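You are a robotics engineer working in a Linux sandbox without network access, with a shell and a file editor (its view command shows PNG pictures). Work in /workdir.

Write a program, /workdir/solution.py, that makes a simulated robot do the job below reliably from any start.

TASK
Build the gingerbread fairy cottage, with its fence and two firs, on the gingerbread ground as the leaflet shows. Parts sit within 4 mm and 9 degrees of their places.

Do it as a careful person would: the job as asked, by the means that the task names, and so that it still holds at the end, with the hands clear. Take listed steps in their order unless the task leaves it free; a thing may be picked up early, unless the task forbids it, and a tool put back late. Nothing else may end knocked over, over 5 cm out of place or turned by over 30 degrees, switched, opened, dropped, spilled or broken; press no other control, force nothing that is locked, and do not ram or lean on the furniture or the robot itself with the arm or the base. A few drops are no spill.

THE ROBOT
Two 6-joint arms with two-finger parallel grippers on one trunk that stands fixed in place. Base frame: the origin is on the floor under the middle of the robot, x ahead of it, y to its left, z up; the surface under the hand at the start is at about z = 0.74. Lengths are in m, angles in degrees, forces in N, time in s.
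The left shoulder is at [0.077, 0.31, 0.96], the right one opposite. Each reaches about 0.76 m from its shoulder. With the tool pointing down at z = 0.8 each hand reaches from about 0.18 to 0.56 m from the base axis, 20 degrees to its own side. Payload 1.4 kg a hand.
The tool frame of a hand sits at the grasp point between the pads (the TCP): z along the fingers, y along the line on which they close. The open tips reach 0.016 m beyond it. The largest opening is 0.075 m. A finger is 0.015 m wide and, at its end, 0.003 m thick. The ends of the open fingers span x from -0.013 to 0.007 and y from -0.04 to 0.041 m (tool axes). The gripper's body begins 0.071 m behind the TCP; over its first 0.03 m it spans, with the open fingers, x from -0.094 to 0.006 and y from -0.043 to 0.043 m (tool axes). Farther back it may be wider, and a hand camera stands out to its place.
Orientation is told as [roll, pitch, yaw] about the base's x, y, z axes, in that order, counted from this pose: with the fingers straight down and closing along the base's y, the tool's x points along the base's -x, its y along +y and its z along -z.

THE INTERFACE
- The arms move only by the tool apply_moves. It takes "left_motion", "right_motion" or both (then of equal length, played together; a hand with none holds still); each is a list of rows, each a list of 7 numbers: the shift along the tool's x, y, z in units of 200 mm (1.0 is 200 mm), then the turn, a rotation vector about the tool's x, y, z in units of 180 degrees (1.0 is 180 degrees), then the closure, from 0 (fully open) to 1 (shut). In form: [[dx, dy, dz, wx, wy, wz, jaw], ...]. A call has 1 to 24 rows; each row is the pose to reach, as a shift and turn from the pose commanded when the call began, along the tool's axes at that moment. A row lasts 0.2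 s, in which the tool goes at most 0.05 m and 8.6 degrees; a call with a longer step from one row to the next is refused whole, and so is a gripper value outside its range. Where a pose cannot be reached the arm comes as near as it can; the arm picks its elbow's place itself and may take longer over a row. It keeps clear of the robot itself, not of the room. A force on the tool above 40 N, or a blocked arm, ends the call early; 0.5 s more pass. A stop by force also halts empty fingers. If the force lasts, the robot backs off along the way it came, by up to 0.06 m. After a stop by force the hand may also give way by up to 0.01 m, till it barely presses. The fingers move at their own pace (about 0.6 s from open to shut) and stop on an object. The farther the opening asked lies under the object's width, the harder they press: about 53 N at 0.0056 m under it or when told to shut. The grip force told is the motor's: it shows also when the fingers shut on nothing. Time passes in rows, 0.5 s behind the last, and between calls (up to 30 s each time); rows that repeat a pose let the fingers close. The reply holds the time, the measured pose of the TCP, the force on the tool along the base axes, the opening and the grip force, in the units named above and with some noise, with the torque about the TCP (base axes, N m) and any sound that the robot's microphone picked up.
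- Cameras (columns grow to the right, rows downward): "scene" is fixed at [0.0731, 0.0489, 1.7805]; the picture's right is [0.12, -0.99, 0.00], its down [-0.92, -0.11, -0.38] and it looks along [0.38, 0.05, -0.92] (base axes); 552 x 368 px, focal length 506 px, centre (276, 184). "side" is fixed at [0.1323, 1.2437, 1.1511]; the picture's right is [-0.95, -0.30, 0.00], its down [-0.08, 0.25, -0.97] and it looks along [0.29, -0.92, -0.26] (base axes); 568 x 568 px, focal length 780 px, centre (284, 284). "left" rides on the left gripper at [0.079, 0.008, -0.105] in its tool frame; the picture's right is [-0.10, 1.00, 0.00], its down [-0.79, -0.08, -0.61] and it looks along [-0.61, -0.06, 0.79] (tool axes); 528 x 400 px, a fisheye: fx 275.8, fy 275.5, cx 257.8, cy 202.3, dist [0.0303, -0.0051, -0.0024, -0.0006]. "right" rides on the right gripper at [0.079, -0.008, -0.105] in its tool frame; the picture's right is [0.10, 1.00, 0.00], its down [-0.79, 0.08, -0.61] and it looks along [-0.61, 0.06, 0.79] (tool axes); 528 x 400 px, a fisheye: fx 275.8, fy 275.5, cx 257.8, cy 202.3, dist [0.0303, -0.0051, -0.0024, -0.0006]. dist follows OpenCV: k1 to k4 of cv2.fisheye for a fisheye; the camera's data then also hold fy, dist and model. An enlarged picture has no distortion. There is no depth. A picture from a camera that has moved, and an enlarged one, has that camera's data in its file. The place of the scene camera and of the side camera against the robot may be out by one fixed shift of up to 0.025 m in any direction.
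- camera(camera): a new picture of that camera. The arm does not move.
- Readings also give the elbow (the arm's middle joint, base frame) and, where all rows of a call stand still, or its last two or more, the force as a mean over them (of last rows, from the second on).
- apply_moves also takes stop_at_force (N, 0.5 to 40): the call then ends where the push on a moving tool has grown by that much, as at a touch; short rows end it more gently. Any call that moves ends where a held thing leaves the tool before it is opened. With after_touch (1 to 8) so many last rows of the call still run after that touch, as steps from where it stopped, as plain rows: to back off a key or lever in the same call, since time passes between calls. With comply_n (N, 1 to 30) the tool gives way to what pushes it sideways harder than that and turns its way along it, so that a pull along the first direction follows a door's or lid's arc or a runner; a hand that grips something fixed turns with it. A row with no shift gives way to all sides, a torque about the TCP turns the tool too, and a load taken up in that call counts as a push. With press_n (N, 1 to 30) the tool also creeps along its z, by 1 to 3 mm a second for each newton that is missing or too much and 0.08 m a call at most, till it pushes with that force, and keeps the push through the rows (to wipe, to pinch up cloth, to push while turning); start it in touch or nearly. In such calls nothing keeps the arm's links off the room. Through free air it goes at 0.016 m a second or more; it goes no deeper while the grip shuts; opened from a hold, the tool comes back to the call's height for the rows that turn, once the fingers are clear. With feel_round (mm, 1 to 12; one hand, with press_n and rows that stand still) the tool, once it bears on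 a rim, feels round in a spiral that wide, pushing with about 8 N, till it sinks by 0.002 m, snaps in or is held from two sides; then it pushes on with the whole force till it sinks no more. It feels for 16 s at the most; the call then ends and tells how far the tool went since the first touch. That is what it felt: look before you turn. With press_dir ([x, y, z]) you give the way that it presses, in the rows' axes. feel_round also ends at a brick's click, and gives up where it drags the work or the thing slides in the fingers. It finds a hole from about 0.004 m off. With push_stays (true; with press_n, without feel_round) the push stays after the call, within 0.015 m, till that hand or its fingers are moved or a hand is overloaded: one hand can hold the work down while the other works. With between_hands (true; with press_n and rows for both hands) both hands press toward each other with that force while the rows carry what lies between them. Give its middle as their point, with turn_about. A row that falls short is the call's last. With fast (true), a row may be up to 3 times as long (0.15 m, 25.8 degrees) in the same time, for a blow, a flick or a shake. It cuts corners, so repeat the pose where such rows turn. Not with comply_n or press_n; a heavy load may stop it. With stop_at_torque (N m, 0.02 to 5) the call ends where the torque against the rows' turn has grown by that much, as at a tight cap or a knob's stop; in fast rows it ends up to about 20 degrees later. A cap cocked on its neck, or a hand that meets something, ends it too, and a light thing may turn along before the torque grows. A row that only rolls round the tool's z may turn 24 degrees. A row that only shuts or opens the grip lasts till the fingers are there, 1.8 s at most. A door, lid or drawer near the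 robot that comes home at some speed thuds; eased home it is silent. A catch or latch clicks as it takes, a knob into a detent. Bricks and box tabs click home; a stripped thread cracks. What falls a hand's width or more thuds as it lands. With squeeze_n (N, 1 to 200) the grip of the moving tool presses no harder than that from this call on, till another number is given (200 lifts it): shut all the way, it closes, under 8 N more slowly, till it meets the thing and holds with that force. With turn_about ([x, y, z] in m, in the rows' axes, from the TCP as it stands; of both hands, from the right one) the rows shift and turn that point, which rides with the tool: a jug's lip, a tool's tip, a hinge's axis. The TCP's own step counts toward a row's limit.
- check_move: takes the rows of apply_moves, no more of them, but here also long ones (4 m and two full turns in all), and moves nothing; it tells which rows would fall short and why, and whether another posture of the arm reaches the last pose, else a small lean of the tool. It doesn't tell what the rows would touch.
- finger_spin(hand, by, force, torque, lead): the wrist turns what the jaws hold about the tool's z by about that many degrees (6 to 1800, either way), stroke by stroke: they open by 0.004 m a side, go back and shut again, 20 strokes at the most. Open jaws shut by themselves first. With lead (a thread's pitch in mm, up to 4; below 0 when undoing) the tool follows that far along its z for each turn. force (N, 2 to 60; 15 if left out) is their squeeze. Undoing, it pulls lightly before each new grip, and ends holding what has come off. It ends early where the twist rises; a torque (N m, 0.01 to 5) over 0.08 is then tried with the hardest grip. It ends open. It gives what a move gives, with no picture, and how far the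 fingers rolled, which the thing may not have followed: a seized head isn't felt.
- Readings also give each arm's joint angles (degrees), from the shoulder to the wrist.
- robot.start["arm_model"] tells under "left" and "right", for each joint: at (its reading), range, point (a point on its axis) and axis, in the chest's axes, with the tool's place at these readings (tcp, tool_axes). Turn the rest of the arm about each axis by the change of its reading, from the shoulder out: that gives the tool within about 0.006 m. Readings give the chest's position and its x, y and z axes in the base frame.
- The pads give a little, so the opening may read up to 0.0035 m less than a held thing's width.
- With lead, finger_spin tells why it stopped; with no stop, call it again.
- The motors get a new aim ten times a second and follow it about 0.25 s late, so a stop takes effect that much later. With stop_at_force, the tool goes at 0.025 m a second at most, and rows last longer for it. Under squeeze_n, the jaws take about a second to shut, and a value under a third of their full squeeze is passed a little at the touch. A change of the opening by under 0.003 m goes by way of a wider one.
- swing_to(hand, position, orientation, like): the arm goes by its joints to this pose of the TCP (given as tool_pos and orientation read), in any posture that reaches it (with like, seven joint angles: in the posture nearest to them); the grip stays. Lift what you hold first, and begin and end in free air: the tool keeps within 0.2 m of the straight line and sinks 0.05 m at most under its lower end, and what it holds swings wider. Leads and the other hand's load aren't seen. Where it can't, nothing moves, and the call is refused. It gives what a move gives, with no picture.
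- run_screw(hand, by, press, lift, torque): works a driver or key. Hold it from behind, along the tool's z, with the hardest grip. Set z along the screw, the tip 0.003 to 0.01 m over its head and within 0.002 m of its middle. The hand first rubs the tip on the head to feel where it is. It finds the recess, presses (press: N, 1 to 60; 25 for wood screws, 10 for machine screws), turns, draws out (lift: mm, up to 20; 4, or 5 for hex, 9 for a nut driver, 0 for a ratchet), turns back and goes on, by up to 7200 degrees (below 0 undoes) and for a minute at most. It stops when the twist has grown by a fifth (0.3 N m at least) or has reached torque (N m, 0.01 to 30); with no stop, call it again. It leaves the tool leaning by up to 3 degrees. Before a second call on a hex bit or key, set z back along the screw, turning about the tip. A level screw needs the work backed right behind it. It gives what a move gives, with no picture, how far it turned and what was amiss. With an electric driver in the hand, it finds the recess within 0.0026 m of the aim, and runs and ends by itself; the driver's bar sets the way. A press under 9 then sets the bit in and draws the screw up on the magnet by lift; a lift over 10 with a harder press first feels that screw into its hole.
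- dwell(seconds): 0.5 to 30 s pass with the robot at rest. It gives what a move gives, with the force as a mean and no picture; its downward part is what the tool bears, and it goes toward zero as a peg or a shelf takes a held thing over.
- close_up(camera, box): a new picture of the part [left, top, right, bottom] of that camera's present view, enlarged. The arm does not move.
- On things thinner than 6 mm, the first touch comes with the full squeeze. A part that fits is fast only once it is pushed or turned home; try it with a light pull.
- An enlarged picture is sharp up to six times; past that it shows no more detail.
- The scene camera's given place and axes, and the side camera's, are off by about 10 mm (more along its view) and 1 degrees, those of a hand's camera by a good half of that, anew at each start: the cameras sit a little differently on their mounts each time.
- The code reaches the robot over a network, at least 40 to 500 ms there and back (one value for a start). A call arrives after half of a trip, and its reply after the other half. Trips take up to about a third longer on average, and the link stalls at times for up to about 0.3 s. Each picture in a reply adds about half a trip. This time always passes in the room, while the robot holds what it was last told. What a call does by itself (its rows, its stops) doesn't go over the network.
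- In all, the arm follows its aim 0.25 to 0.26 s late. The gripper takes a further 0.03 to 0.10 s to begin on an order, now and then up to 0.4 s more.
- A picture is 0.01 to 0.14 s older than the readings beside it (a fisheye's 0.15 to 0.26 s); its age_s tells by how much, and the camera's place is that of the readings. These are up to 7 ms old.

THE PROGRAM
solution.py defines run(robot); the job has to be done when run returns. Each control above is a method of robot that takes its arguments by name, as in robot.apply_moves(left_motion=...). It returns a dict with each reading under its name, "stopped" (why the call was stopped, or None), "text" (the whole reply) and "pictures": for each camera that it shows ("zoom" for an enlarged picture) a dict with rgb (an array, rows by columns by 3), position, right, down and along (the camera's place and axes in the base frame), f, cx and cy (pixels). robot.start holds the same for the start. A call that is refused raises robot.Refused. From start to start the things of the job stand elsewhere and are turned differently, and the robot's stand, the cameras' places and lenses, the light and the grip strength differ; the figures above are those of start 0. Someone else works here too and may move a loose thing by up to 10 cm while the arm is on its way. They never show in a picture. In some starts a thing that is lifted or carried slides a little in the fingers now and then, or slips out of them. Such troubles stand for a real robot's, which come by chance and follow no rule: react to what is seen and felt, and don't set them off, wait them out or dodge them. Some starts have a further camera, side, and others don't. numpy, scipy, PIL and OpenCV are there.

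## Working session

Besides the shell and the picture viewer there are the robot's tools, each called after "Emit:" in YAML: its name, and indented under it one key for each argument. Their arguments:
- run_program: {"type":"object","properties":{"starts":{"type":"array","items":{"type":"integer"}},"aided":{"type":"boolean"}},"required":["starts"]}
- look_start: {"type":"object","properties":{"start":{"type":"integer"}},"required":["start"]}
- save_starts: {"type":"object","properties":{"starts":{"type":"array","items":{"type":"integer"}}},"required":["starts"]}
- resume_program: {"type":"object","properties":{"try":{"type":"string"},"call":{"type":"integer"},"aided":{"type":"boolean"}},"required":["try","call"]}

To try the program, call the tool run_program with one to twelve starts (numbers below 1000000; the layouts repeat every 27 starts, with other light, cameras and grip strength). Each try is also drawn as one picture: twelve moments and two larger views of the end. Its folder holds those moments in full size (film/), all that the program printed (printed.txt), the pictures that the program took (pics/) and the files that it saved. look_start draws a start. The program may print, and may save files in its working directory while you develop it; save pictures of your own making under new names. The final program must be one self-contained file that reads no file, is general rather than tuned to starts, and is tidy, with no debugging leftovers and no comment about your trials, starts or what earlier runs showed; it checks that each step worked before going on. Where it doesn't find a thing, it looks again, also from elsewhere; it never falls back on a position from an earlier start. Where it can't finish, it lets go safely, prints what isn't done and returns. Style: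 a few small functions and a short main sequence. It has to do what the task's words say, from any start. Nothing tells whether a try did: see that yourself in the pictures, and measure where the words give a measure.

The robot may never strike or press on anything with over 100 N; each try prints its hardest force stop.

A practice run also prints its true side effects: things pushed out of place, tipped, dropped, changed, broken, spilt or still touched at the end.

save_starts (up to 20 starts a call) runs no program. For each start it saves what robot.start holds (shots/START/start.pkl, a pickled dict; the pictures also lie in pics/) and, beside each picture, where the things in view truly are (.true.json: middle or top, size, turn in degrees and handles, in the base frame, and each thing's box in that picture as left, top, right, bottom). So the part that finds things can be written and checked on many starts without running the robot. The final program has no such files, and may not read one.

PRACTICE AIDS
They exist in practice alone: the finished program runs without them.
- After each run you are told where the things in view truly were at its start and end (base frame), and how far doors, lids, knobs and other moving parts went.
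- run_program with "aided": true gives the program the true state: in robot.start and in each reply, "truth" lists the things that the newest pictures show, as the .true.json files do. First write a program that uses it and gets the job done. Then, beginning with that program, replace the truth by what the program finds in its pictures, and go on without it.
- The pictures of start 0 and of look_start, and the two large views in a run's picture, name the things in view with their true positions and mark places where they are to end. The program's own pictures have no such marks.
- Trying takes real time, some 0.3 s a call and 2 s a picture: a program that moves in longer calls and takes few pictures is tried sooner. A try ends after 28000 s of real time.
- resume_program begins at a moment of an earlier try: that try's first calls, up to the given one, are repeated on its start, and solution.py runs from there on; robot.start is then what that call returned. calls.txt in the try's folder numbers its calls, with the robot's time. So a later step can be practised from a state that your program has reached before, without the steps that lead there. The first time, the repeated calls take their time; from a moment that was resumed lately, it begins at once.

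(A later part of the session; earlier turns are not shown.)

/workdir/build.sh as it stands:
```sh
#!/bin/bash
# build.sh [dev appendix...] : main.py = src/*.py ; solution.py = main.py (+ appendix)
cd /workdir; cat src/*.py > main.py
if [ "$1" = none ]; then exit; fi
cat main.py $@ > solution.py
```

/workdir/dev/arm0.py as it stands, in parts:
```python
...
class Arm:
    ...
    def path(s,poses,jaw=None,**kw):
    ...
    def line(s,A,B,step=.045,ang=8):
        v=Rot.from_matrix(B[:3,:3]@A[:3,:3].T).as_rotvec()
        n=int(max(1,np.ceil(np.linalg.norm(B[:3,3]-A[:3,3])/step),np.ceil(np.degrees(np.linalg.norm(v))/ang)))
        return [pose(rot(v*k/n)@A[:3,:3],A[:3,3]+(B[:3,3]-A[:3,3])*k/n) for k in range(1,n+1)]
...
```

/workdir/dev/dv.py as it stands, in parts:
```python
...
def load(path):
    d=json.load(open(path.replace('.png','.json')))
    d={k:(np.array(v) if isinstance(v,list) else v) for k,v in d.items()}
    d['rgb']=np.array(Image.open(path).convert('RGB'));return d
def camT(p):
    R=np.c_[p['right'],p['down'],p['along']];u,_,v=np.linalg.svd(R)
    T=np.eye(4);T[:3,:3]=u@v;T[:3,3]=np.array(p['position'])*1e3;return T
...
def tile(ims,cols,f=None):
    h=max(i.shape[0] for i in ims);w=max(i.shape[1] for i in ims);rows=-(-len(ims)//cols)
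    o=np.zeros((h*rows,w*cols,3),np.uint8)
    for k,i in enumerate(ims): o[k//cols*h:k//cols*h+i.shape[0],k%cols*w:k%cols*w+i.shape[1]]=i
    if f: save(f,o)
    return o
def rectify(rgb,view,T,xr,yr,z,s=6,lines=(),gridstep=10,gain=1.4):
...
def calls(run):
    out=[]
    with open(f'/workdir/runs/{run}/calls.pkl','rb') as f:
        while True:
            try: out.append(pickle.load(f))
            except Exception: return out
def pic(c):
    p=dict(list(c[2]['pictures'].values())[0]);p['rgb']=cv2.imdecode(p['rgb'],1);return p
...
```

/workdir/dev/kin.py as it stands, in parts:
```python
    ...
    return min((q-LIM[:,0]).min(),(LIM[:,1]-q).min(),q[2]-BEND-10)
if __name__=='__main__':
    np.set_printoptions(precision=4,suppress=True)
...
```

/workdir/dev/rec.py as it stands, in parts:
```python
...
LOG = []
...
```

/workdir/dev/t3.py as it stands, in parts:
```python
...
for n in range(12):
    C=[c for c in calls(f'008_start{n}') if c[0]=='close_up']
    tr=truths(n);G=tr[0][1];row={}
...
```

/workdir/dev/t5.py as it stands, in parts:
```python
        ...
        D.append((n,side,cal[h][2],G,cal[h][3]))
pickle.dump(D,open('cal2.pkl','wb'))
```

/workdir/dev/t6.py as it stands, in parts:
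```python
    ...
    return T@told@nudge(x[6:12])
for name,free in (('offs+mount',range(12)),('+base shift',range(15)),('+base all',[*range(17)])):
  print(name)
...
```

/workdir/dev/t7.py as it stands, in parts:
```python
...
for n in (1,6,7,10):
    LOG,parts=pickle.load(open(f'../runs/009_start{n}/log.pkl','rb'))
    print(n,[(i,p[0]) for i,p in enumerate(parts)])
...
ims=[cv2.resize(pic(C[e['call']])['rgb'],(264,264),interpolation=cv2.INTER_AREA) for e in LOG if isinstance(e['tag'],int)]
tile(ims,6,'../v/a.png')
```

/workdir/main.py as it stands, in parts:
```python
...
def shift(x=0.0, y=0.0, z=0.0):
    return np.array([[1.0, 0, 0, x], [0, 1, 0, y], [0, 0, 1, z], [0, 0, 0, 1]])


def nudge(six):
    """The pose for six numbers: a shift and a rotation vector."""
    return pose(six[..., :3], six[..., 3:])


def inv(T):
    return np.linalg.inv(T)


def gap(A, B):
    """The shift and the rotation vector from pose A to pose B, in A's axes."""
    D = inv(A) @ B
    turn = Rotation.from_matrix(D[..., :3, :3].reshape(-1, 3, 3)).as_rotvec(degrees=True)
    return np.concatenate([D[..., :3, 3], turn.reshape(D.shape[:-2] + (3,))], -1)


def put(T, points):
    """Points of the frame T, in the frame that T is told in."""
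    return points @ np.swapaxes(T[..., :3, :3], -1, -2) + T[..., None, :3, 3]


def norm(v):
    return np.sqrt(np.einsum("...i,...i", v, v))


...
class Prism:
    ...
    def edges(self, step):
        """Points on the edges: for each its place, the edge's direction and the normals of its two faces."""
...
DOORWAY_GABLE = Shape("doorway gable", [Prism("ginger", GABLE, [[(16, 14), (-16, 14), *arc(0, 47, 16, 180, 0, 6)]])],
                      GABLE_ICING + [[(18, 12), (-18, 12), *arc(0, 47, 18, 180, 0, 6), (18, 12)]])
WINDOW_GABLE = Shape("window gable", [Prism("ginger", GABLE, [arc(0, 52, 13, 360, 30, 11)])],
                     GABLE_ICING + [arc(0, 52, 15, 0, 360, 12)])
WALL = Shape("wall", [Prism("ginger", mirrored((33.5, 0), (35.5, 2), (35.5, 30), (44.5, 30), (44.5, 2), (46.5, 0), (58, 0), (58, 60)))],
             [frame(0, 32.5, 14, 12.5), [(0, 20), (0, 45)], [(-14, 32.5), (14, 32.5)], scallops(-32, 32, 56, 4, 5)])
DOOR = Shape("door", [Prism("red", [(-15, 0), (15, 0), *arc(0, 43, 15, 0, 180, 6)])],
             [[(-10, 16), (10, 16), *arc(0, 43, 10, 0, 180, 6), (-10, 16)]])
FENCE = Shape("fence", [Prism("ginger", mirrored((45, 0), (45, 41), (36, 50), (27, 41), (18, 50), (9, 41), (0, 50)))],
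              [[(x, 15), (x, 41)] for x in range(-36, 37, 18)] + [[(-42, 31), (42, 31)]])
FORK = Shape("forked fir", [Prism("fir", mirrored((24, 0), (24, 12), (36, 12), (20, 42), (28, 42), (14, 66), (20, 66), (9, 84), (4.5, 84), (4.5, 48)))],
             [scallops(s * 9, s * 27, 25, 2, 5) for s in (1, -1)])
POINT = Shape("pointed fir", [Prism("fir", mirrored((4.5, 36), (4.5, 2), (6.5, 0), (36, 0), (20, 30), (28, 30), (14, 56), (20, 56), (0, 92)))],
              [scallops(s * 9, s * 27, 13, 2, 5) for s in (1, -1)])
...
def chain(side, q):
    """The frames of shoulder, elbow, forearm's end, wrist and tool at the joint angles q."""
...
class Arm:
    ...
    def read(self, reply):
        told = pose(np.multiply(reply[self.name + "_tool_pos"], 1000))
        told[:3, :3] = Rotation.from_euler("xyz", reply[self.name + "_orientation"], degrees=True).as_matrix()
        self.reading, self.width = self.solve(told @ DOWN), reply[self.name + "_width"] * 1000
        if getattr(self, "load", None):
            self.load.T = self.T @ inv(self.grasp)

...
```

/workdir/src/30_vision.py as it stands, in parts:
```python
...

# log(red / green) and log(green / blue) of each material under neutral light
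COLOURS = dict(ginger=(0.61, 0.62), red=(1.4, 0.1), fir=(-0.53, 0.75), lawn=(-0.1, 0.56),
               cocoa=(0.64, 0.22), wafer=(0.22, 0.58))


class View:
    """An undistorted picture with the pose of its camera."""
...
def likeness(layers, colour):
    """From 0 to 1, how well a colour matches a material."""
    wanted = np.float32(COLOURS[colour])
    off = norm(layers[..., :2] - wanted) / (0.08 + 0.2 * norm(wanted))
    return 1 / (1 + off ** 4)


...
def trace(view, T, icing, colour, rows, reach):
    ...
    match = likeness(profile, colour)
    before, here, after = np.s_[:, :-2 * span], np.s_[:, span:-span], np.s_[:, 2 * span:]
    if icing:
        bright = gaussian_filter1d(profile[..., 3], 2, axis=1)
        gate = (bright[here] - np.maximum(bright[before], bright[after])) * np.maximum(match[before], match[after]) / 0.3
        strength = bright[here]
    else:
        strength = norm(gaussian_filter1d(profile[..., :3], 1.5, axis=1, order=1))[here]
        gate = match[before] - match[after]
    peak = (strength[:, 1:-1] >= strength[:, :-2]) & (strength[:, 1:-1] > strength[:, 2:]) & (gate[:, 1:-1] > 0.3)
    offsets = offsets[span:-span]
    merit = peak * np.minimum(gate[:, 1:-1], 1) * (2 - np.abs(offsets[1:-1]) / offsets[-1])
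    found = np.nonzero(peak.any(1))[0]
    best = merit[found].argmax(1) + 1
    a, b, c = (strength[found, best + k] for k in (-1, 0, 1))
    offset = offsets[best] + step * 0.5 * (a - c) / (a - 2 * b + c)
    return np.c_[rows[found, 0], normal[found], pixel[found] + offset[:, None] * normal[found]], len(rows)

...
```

View /workdir/v/a.png

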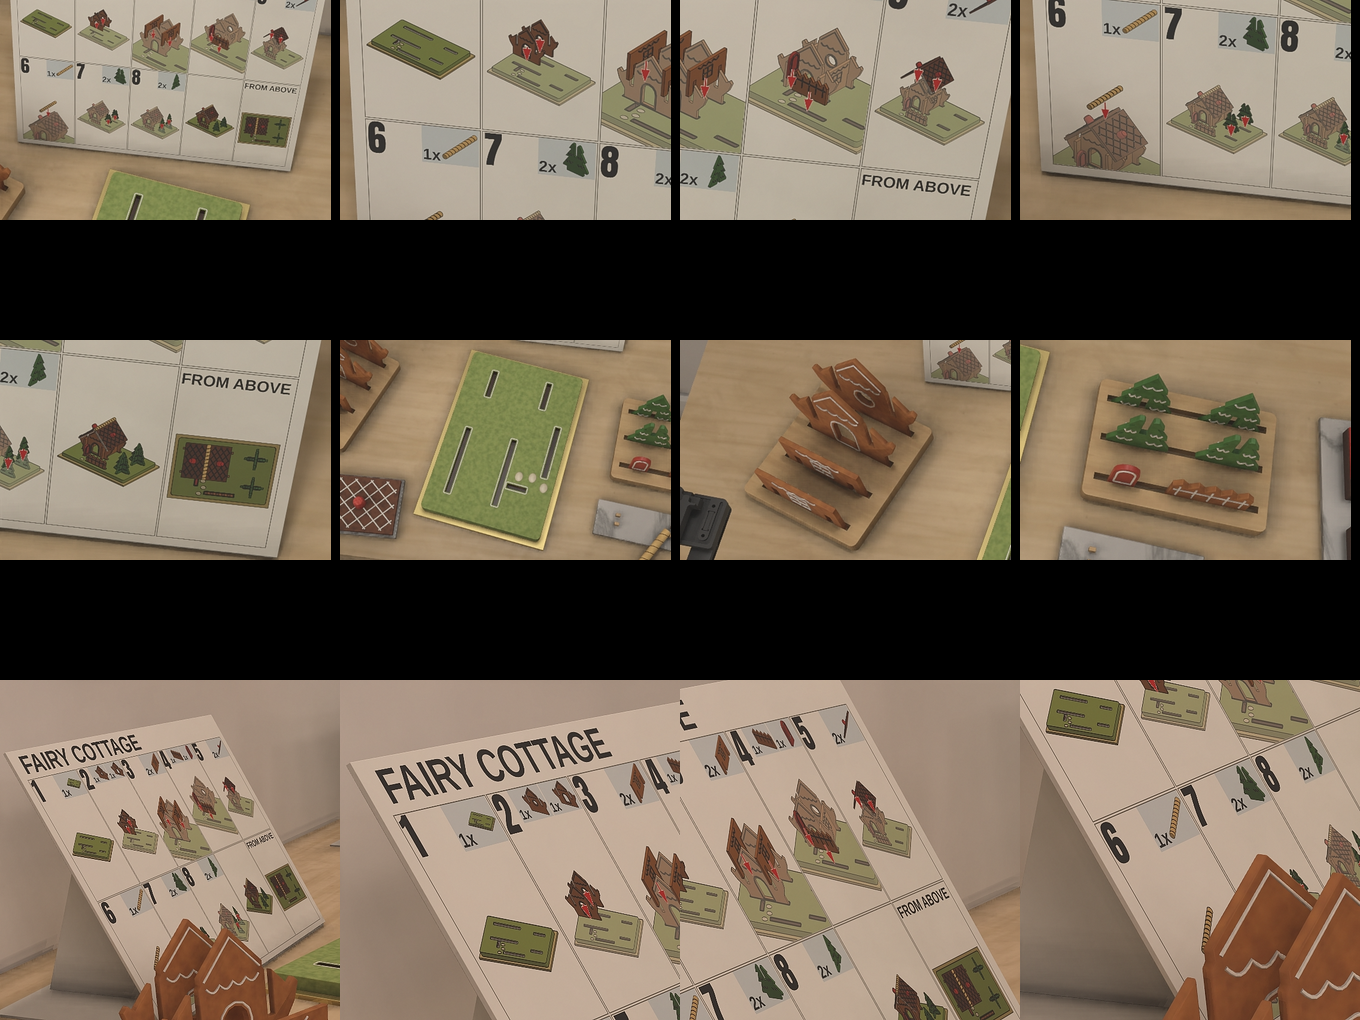

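```bash
cd /workdir/dev && cat > t8.py <<'E'
from dv import *
import os
for n in (1,6,7,10):
    f=f'../runs/009_start{n}/strokes.pkl'
    if not os.path.exists(f): print(n,'none',open(f'../runs/009_start{n}/printed.txt').read()[-300:]);continue
    S=pickle.load(open(f,'rb'))
    print(n,S[0][0],S[0][2])
    for kind in 'ABCD':
        E=[]
        for side,k,aim,a,b,aim8,c in S:
            if k!=kind: continue
            t=lambda q:chain(side,q)[-1]
            w=lambda A,B:np.r_[B[:3,3]-A[:3,3],A[:3,:3]@gap(A,B)[3:]]
            E.append(np.r_[w(t(aim),t(a)),w(t(a),t(b))[:3],w(t(a),t(c))])
        E=np.array(E);print(kind,'err',E[:,:6].mean(0),'sd',E[:,:6].std(0),'creep',E[:3,6:9].mean(0));print('    next8',E[:,9:].mean(0),'sd',E[:,9:].std(0))
E
python3 t8.py
```

```text
1 1 [14.5  72.18 13.76 94.06 90.   34.5 ]
A err [ 9.3  -2.81  0.99 -0.72 -2.86 -0.17] sd [3.71 0.79 0.85 0.23 0.79 0.09] creep [-0.54  0.69 -0.47]
    next8 [ 1.46 -0.25 -7.71  0.03  0.3   0.03] sd [3.57 0.75 1.89 0.21 0.75 0.09]
B err [ 9.47 -3.8  -0.91 -0.65 -2.83  0.12] sd [4.71 1.38 1.3  0.22 1.11 0.11] creep [0.19 0.42 0.  ]
    next8 [ 3.11 -0.33 -5.68 -0.03 -0.15  0.03] sd [2.61 0.88 2.19 0.16 0.48 0.05]
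C err [10.62 -2.82 -0.39 -0.86 -2.99  0.1 ] sd [2.9  0.66 1.14 0.2  0.67 0.06] creep [0.05 0.2  0.31]
    next8 [ 3.8  -1.35 -6.9  -0.05 -0.27 -0.03] sd [2.58 0.66 1.56 0.15 0.5  0.06]
D err [11.19 -3.39 -3.31 -0.78 -2.88 -0.01] sd [3.52 1.23 2.12 0.23 0.94 0.08] creep [-0.15  0.09  0.21]
    next8 [ 2.99 -0.67 -3.34 -0.12 -0.42 -0.02] sd [1.27 0.6  3.05 0.06 0.32 0.01]
6 none ^^^^^^^^^^^^^^^^^^^^^^^^^^^^^^^^^^^^^^^^^^^^^^^^^^^^^^^^^^^^^^^^^^^^^^^^^^^^^^
  File "solution.py", line 548, in play
    raise Trouble(f"the {self.name} arm was stopped: {reply['stopped'] or 'out of reach'}")
<run_path>.Trouble: the right arm was stopped: out of reach
end 194.7 30.309180222000002

7 none he {self.name} arm was stopped: {reply['stopped'] or 'out of reach'}")
<run_path>.Trouble: the left arm was stopped: stopped in row 2 (left hand): the force on the tool passed its limit at 40 N (the readings are from after the stop); the commanded pose is now the measured one
end 199.2 33.648001979

10 none ^^^^^^^^^^^^^^^^^^^^^^^^^^^^^^^^^^^^^^^^^^^^^^^^^^^^^^^^^^^^^^^^^^^^^^^^^^^^^^
  File "solution.py", line 548, in play
    raise Trouble(f"the {self.name} arm was stopped: {reply['stopped'] or 'out of reach'}")
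<run_path>.Trouble: the right arm was stopped: out of reach
end 205.9 34.820963486000004
```

```bash
cd /workdir/dev && cat > t9.py <<'E'
from dv import *
ims=[]
for n in (1,6,7,10):
    C=calls(f'009_start{n}');LOG,parts=pickle.load(open(f'../runs/009_start{n}/log.pkl','rb'))
    for h in ('left','right'):
        H=np.zeros((300,400))
        for e in LOG:
            if e['arm']==h and e['tag']!='stroke':
                rgb=cv2.GaussianBlur(np.float32(pic(C[e['call']])['rgb']),(0,0),1.2)+3
                a=np.log(rgb[...,0]/rgb[...,1]);b=np.log(rgb[...,1]/rgb[...,2])
                H+=np.histogram2d(b.ravel(),a.ravel(),(300,400),((-.3,1.2),(-.7,1.3)))[0]
        im=cv2.applyColorMap(np.uint8(np.clip(np.log1p(H[::-1])*28,0,255)),cv2.COLORMAP_INFERNO)[...,::-1].copy()
        for v in np.arange(-.6,1.3,.2): cv2.line(im,(int((v+.7)*200),0),(int((v+.7)*200),300),(60,120,120) if abs(v)>.01 else (0,255,0))
        for v in np.arange(-.2,1.2,.2): cv2.line(im,(0,int((1.2-v)*200)),(400,int((1.2-v)*200)),(60,120,120) if abs(v)>.01 else (0,255,0))
        cv2.putText(im,f'{n}{h}',(5,15),0,.5,(255,255,255));ims.append(im)
tile(ims,4,'../v/a.png')
E
python3 t9.py
```

```text
(no output)
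```

View /workdir/v/a.png

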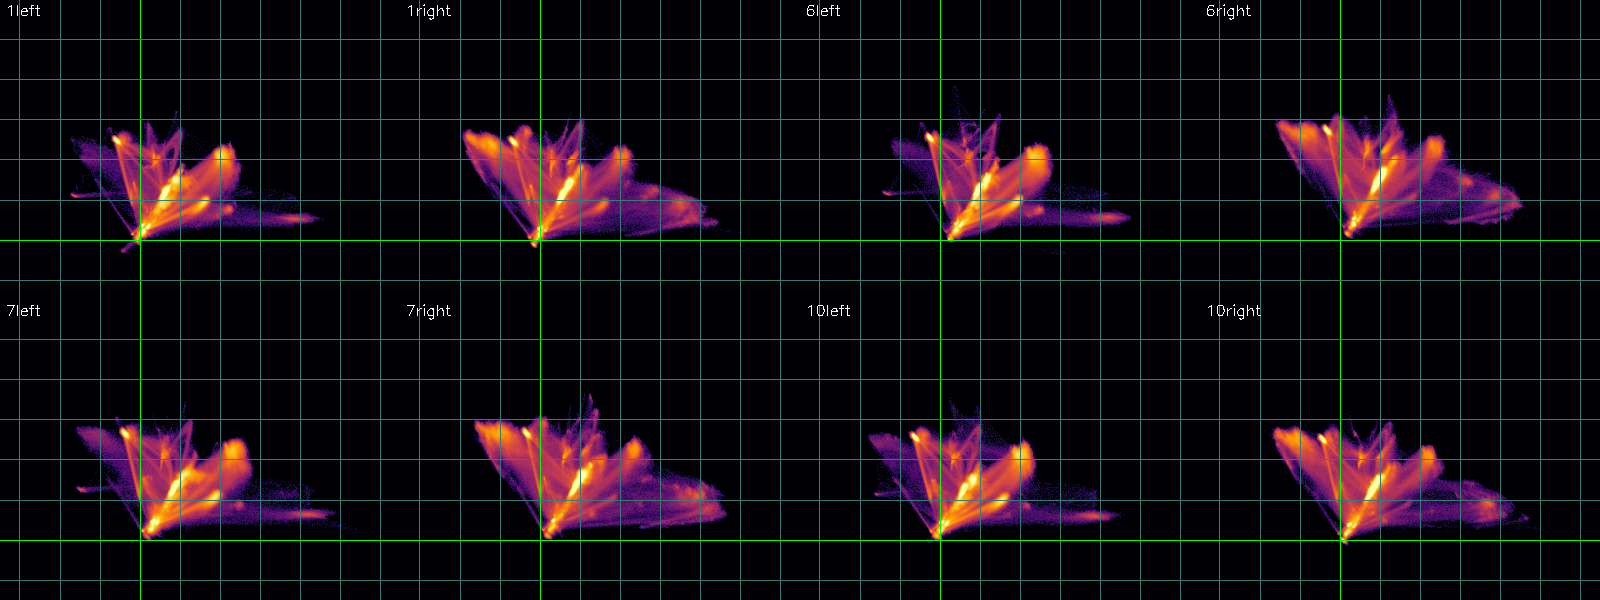

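```bash
cd /workdir/dev && cat t1.py; ls ../runs/008_start0 | tr '\n' ' '; cat > t9.py <<'E'
from dv import *
import glob
ims=[]
for run in ['006_start9','006_start11']+[f'008_start{n}' for n in (0,1,2,3,4,5,7,8,9,11)]:
        H=np.zeros((200,300))
        for f in glob.glob(f'../runs/{run}/pics/*.png'):
            if 'scene' in f or 'side' in f: continue
            rgb=cv2.GaussianBlur(np.float32(load(f)['rgb']),(0,0),1.2)+3
            a=np.log(rgb[...,0]/rgb[...,1]);b=np.log(rgb[...,1]/rgb[...,2])
            H+=np.histogram2d(b.ravel(),a.ravel(),(200,300),((-.2,1.1333),(-.6,1.4)))[0]
        im=cv2.applyColorMap(np.uint8(np.clip(np.log1p(H[::-1])*28,0,255)),cv2.COLORMAP_INFERNO)[...,::-1].copy()
        for v in np.arange(-.6,1.3,.2): cv2.line(im,(int((v+.6)*150),0),(int((v+.6)*150),300),(60,120,120) if abs(v)>.01 else (0,255,0))
        for v in np.arange(-.2,1.2,.2): cv2.line(im,(0,int((1.1333-v)*150)),(400,int((1.1333-v)*150)),(60,120,120) if abs(v)>.01 else (0,255,0))
        cv2.putText(im,run,(5,15),0,.5,(255,255,255));ims.append(im)
tile(ims,4,'../v/a.png')
E
python3 t9.py
```

```text
from dv import *
F={'wall':(11,['012','015'],60,WALL),'dgab':(11,['035','038'],130,DOORWAY_GABLE),'wgab':(11,['057','061'],130,WINDOW_GABLE),'door':(9,['012','016'],58,DOOR),'fence':(9,['036','039'],50,FENCE),'fork':(9,['059','063'],84,FORK),'point':(9,['083','086'],92,POINT)}
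ims=[];out={}
for n,(s,fs,h,shape) in F.items():
    sg=1 if s==11 else -1
    W=pose((360,80*sg,994-h))@spin(Z,0 if sg>0 else 180)@spin(X,90)
    for f in fs:
        p=load(f'../runs/006_start{s}/pics/{f}_zoom.png');v=View(p,camT(p))
        best=(-1,)
        for k in range(40):
            T0=W@nudge(RANDOM.normal(size=6)*[14,14,14,3,3,8]) if best[0]<.3 else best[1]@nudge(RANDOM.normal(size=6)*[2,2,5,3,3,2])
            (T,),(q,)=fit([(shape,T0,(30,30,30,10,10,20))],[v],doubt=[1e-3]*6,reaches=(14,12,10,8,6,4,3,2,2,1))
            if q>best[0] and norm(gap(W,T)[:3])<60 and norm(gap(W,T)[3:5])<15: best=(q,T)
        print(n,f,round(best[0],2),gap(W,best[1]));out[n,f]=(s,best[1])
        ims.append(overlay(p['rgb'],v,[(shape,best[1])]))
pickle.dump(out,open('t1.pkl','wb'))
tile(ims,4,'../v/a.png')
calls.pkl calls.txt film film.png log.pkl pics printed.txt solution.py 
```

View /workdir/v/a.png

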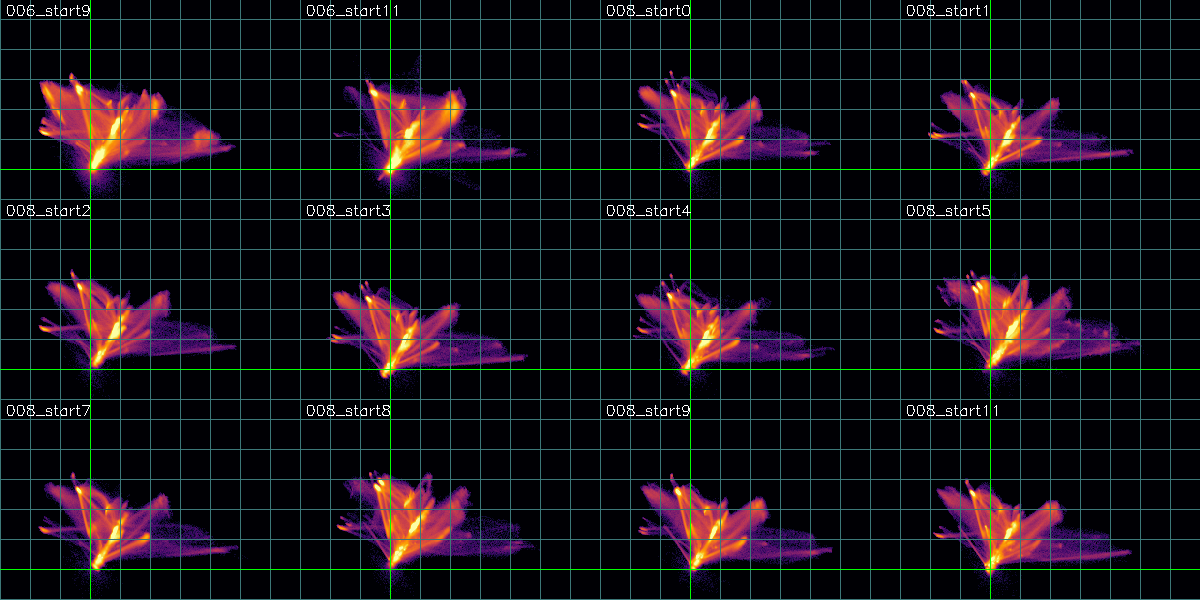

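```bash
cd /workdir && python3 - <<'E'
import re
s=open('src/30_vision.py').read()
s=s.replace('''# log(red / green) and log(green / blue) of each material under neutral light
COLOURS = dict(ginger=(0.61, 0.62), red=(1.4, 0.1), fir=(-0.53, 0.75), lawn=(-0.1, 0.56),
               cocoa=(0.64, 0.22), wafer=(0.22, 0.58))
''','''# log(red / green) and log(green / blue) of each material under neutral light, and how far they may stray
COLOURS = dict(ginger=(0.42, 0.42, 0.16), red=(0.73, 0.16, 0.22), fir=(-0.26, 0.48, 0.14), lawn=(-0.1, 0.52, 0.14),
               cocoa=(0.33, 0.18, 0.12), wafer=(0.19, 0.48, 0.11))
''')
s=s.replace('''    wanted = np.float32(COLOURS[colour])
    off = norm(layers[..., :2] - wanted) / (0.08 + 0.2 * norm(wanted))
    return 1 / (1 + off ** 4)''','''    *wanted, leeway = COLOURS[colour]
    return 1 / (1 + (norm(layers[..., :2] - np.float32(wanted)) / leeway) ** 4)''')
s=s.replace('''        gate = match[before] - match[after]
''','''        gate = match[before] - match[after] / (1 + (norm(profile[before] - profile[after])[..., :] / 0.45) ** 4)
''').replace('[..., :] / 0.45','/ 0.45').replace('norm(profile[before] - profile[after])/ 0.45','norm(profile[before] - profile[after]) / 0.45')
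open('src/30_vision.py','w').write(s)
E
./build.sh none; cd dev; python3 t1.py
```

```text
wall 012 0.54 [ 0.13 -7.83  0.72 -5.09  4.66  0.27]
wall 015 0.64 [ 2.   -8.4   0.57 -1.22  2.14 -0.4 ]
dgab 035 0.54 [ 3.09 -7.26  5.79  0.89  2.65  1.18]
dgab 038 0.56 [ 3.91 -7.39  6.73  0.97  3.03  0.84]
wgab 057 0.56 [ 3.93 -9.16  4.72  0.33  2.47  0.92]
wgab 061 0.55 [  3.25 -10.29   5.04   1.1    2.94   0.09]
door 012 0.62 [ -2.49   3.76 -13.48  -0.22  -1.42  -1.49]
door 016 0.64 [ -0.34   4.54 -17.08  -1.95  -4.66  -2.09]
fence 036 0.64 [-2.6   3.37 -8.93 -0.9  -2.63 -1.77]
fence 039 0.63 [ -1.23   5.43 -10.71   0.63  -1.8   -2.11]
fork 059 0.47 [ -5.02   3.98 -12.04   1.56  -4.73  -0.8 ]
fork 063 0.42 [ -9.82   9.52 -12.2    3.17  -2.38  -3.34]
point 083 0.56 [ -4.98   1.44 -17.99   1.26  -2.81  -1.43]
point 086 0.53 [ -4.43   1.64 -17.86   1.43  -2.66  -1.44]
```

View /workdir/v/a.png

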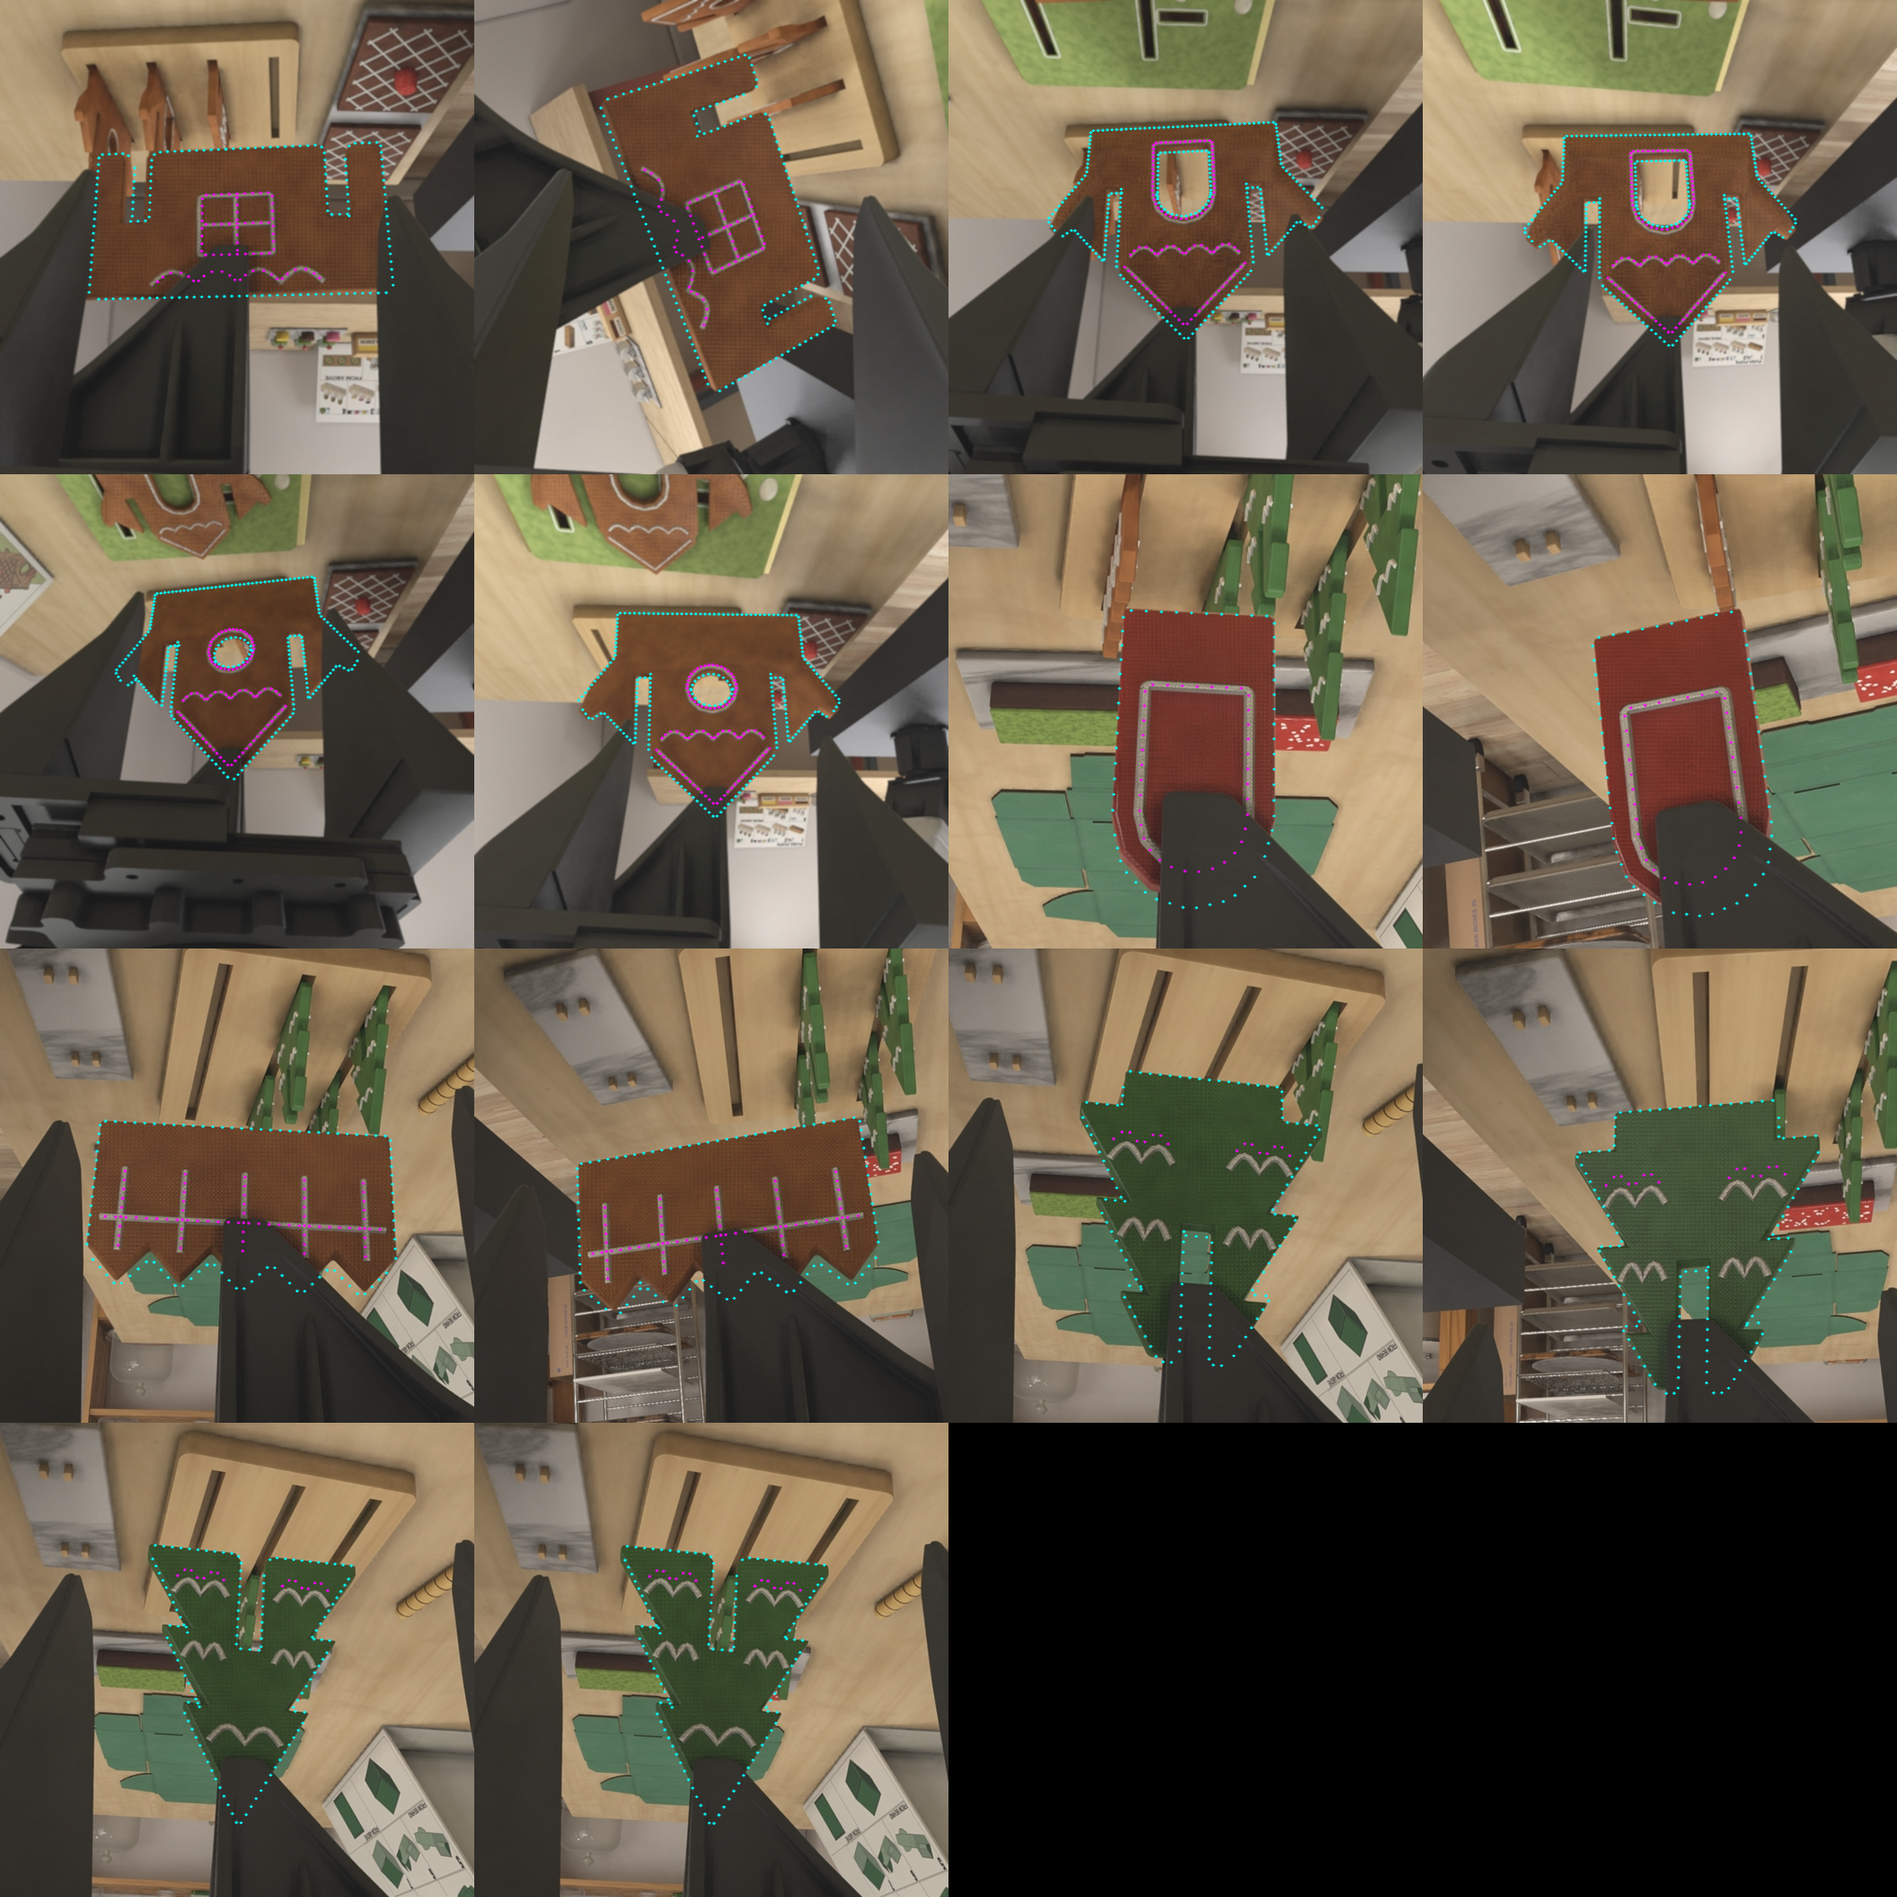

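```bash
cd /workdir/dev && cat > t10.py <<'E'
from dv import *
F=pickle.load(open('t1.pkl','rb'))
S=dict(wall=WALL,dgab=DOORWAY_GABLE,wgab=WINDOW_GABLE,door=DOOR,fence=FENCE,fork=FORK,point=POINT)
def face(n,f,xr,yr,s):
    st,T=F[n,f];p=load(f'../runs/006_start{st}/pics/{f}_zoom.png');v=View(p,camT(p));sh=S[n]
    z=3.5*np.sign(put(inv(T),v.T[:3,3][None])[0,2])
    pts=[e[:2] for e in sh.edges[0][:,0]]+[e[:2] for e in sh.icing[:,0]]
    return rectify(p['rgb'],v,T,xr,yr,z,s,pts,gain=1.7)
if __name__=='__main__':
    tile([face('fork','063',(-40,40),(-4,96),8),face('point','086',(-40,40),(-4,96),8)],2,'../v/a.png')
E
python3 t10.py
```

```text
(no output)
```

View /workdir/v/a.png

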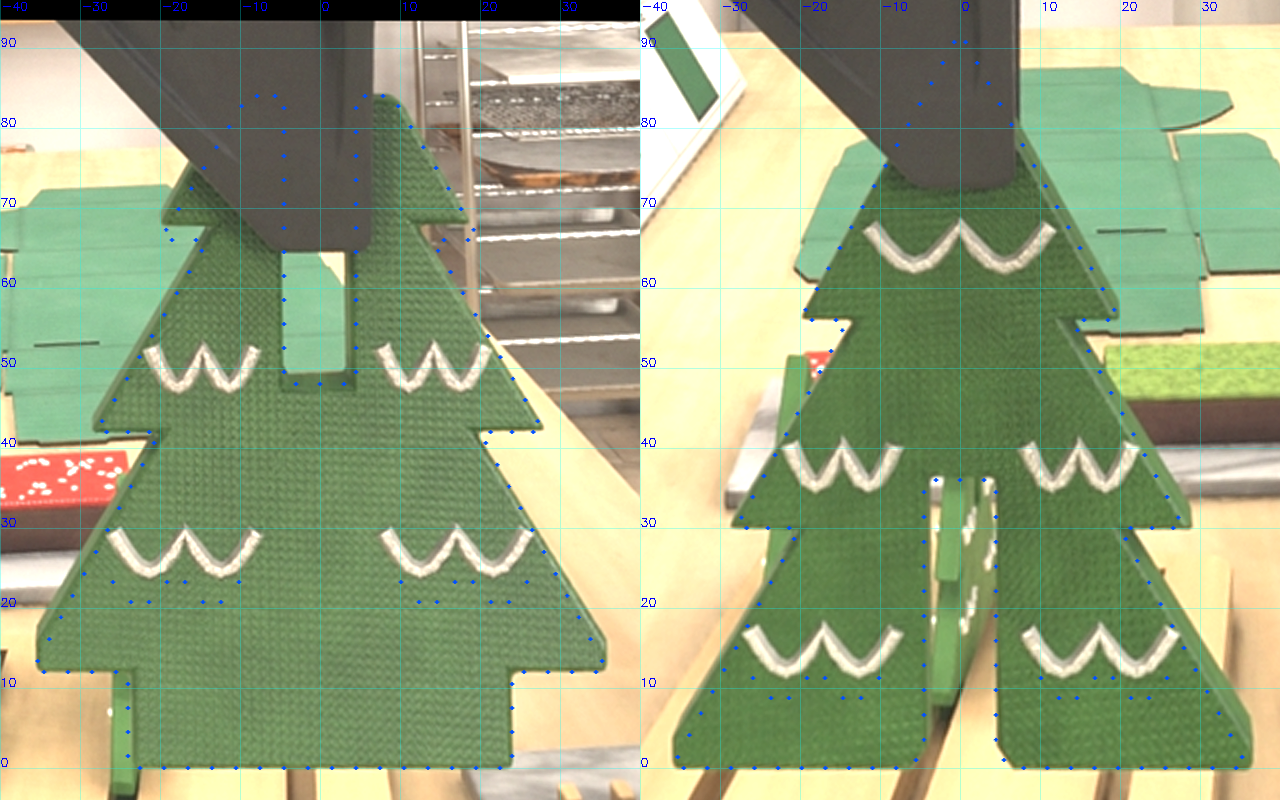

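```bash
cd /workdir/dev && cat > t11.py <<'E'
from dv import *
D=pickle.load(open('cal2.pkl','rb'))
def torques(side,q):
    sh,el,be,wr,tl=chain(side,q)
    masses=[(put(sh,np.array([[0,0,132.]])),1.5),(put(el,np.array([[-55,0,125.]])),1.0),(put(be,np.array([[0,0,50.]])),.5),(put(wr,np.array([[0,0,50.]])),1.0)]
    out=[]
    for k,(F,ax) in enumerate(((sh,1),(el,1),(be,1),(wr,0))):
        t=sum(np.einsum('...i,...i',np.cross(p[...,0,:]-F[...,:3,3],[0,0,-m*9.8e-3]),F[...,:3,ax]) for p,m in masses[k:])
        out.append(t*(-side if k==3 else 1))
    return np.stack([0*t]+out+[0*t],-1)
def model(side,q,told,x):
    T=chain(side,q+x[:6]+torques(side,q)*np.r_[0,x[18:22],0]+np.tanh(torques(side,q)*10)*np.r_[0,0,0,x[22:24],0])[-1]
    B=shift(60,300*side,960)
    T=B@nudge(x[12:18])@inv(B)@T
    return T@told@nudge(x[6:12])
for name,free in (('+base all',[*range(17)]),('shift+sag',[*range(15),18,19,20,21]),('all',[*range(17),18,19,20,21,22,23])):
  print(name)
  for n,side,told,G,S in D[:4]+D[4::3]:
    q,seen=map(np.array,zip(*S));free=list(free)
    sig=np.array([2,2,2,4,4,4,8,8,10,1,1,1,20,20,20,2,2,2,.3,.3,1,1,.3,.3])[free]
    def full(y):
        x=np.zeros(24);x[free]=y;return x
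    def f(y):
        return np.r_[(gap(G,model(side,q,told,full(y))@seen)/([.7]*3+[.15]*3)).ravel(),y/sig]
    r=least_squares(f,np.zeros(len(free)),loss='soft_l1',f_scale=2);e=f(r.x)[:-len(free)].reshape(-1,6)
    q0=np.array([-33,5,104,71,90,-33.]);x=full(r.x);x[6:12]=0
    d=model(side,q0,np.eye(4),x)[:3,3]-chain(side,q0)[-1][:3,3]
    print(' ',n,side,len(q),(np.sqrt((e[:,:3]**2).mean())*.7).round(2),(np.sqrt((e[:,3:]**2).mean())*.15).round(2),r.x[:15].round(1),r.x[15:].round(2),'tcp0',d.round(0))
E
python3 t11.py
```

```text
+base all
  6 1 16 1.89 0.21 [ -0.2   0.5  -0.3  -0.1  -2.1   5.6   2.8  -0.7 -12.2  -0.    0.7  -0.    0.3   9.7  -1.7] [ 0.11 -0.39] tcp0 [ 5.  2. -2.]
  6 -1 16 1.94 0.17 [ -0.1   0.5  -0.6  -6.1  -0.6  -2.9  -4.7  -1.9 -12.4  -0.4   0.    0.  -28.1  -1.    2.4] [-0.49 -0.46] tcp0 [ -4. -18.   3.]
  8 1 16 0.67 0.12 [  0.3   0.6  -0.3   1.3   0.4   0.7  -5.2  -0.2 -12.5  -0.7  -0.2  -0.    3.8   1.5  -2.9] [ 0.33 -0.58] tcp0 [ 1. -1. -0.]
  8 -1 16 0.56 0.18 [-0.1  0.7 -0.2 -1.5 -0.7 -3.4  5.2  3.2  6.4 -0.7 -0.3 -0.7 -7.   0.4  2. ] [-0.3  -0.38] tcp0 [ 0. -5.  1.]
  1 1 6 0.6 0.13 [-0.3  0.6 -0.2  1.5  0.2 -0.9  5.4  0.3 -2.   0.1  0.  -0.1  4.1 -2.9 -1.8] [-0.   -0.56] tcp0 [-1. -4. -0.]
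  6 -1 6 0.69 0.08 [  0.    0.7   0.2  -7.   -0.6  -2.7  -4.6  -1.1  -9.9  -0.1  -0.1  -0.  -29.1  -2.7   5.6] [-0.43 -0.73] tcp0 [ -4. -19.   3.]
  10 1 6 0.81 0.2 [ 1.   0.6 -0.6  0.6  3.9 -2.8  2.2 -1.2 -3.7 -0.   0.   0.1 -1.  -5.  -4.4] [-0.68 -0.66] tcp0 [-4.  3. -2.]
shift+sag
  6 1 16 1.85 0.21 [ -0.3  -0.4   0.4   0.1  -1.9   5.4   2.5  -1.2 -11.1   0.    0.6  -0.   -0.1   8.4  -2.3] [ 0.04 -0.15  0.72 -0.11] tcp0 [ 3.  1. -1.]
  6 -1 16 1.89 0.18 [ -0.1  -1.1  -0.7  -6.1  -0.   -3.2  -4.2  -3.  -10.7  -0.4   0.1   0.  -27.3   1.1   2.3] [0.08 0.16 0.15 0.57] tcp0 [ -7. -15.   2.]
  8 1 16 0.86 0.13 [  0.   -0.7   0.2   1.4   0.8   0.3  -5.8   0.4 -13.   -0.7  -0.3  -0.    4.1  -1.2  -5.6] [ 0.05 -0.06  0.16 -0.29] tcp0 [-2. -3. -2.]
  8 -1 16 0.61 0.17 [-0.1 -0.7 -0.2 -1.4 -0.3 -3.5  5.6  3.   7.  -0.6 -0.2 -0.7 -6.1  1.9  0.2] [0.07 0.08 0.19 0.13] tcp0 [-2. -3. -0.]
  1 1 6 0.6 0.17 [-0.4 -0.9  0.7  1.6  0.2 -1.1  5.2  1.3 -3.3  0.2  0.1 -0.   6.6 -4.9 -3.6] [ 0.05 -0.08  0.11 -0.36] tcp0 [-2. -7. -1.]
  6 -1 6 0.87 0.18 [ -0.3   0.9  -1.8  -6.7  -0.2  -3.2  -3.7  -1.1  -8.7   0.   -0.1  -0.2 -32.2  -2.5   6.3] [-0.    0.25 -0.01 -0.4 ] tcp0 [ -7. -22.   2.]
  10 1 6 0.93 0.19 [ 1.2 -1.  -1.   0.9  3.8 -2.5  2.9  0.2 -5.8  0.1 -0.1  0.   3.2 -5.3 -5.8] [ 0.04  0.16 -0.35 -0.54] tcp0 [-2.  0.  1.]
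all
  6 1 16 1.84 0.2 [ -0.2  -0.2   0.1   0.1  -2.1   5.5   2.8  -1.5 -10.9  -0.    0.6  -0.    0.3   9.   -1.9] [ 0.11 -0.39  0.05 -0.09  0.32 -0.97  0.14  0.25] tcp0 [4. 1. 0.]
  6 -1 16 1.82 0.15 [ -0.1  -1.1  -0.2  -5.9  -0.6  -2.9  -4.7  -2.7 -10.7  -0.4   0.    0.  -25.9   0.6   0.4] [-0.39 -0.63  0.09  0.06  0.37 -0.4  -0.01  0.21] tcp0 [ -4. -14.   4.]
  8 1 16 0.63 0.11 [  0.3  -0.3   0.1   1.5   0.4   0.7  -5.1   0.1 -12.5  -0.7  -0.3  -0.    5.1   0.7  -5.2] [ 0.31 -0.62  0.05 -0.04  0.19 -1.03 -0.03  0.23] tcp0 [ 0. -3. -1.]
  8 -1 16 0.5 0.16 [-0.  -0.7  0.4 -1.3 -0.6 -3.3  5.2  3.   7.3 -0.6 -0.3 -0.7 -5.   0.9 -0.1] [-0.32 -0.38  0.07 -0.02  0.4  -0.16 -0.19  0.09] tcp0 [-0. -2.  1.]
  1 1 6 0.33 0.09 [-0.3  0.1 -0.1  1.3  0.  -0.9  5.8  0.3 -1.7  0.2  0.1 -0.1  5.4 -3.1 -2. ] [-0.02 -1.    0.05  0.07  0.2   0.34  0.07  0.17] tcp0 [-1. -5. -0.]
  6 -1 6 0.57 0.1 [  0.    0.8  -0.7  -6.8  -0.5  -2.7  -4.5  -1.3  -9.6  -0.1  -0.   -0.  -29.9  -3.2   5.5] [-0.5  -0.59 -0.01  0.11 -0.21 -0.32  0.14  0.01] tcp0 [ -4. -20.   4.]
  10 1 6 0.46 0.12 [ 1.1 -0.6 -0.8  1.   3.9 -2.6  2.5  0.6 -5.8  0.1 -0.   0.1  3.7 -6.4 -8.6] [-0.64 -0.98  0.07  0.16 -0.08 -0.93 -0.07  0.42] tcp0 [-2. -1. -3.]
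```

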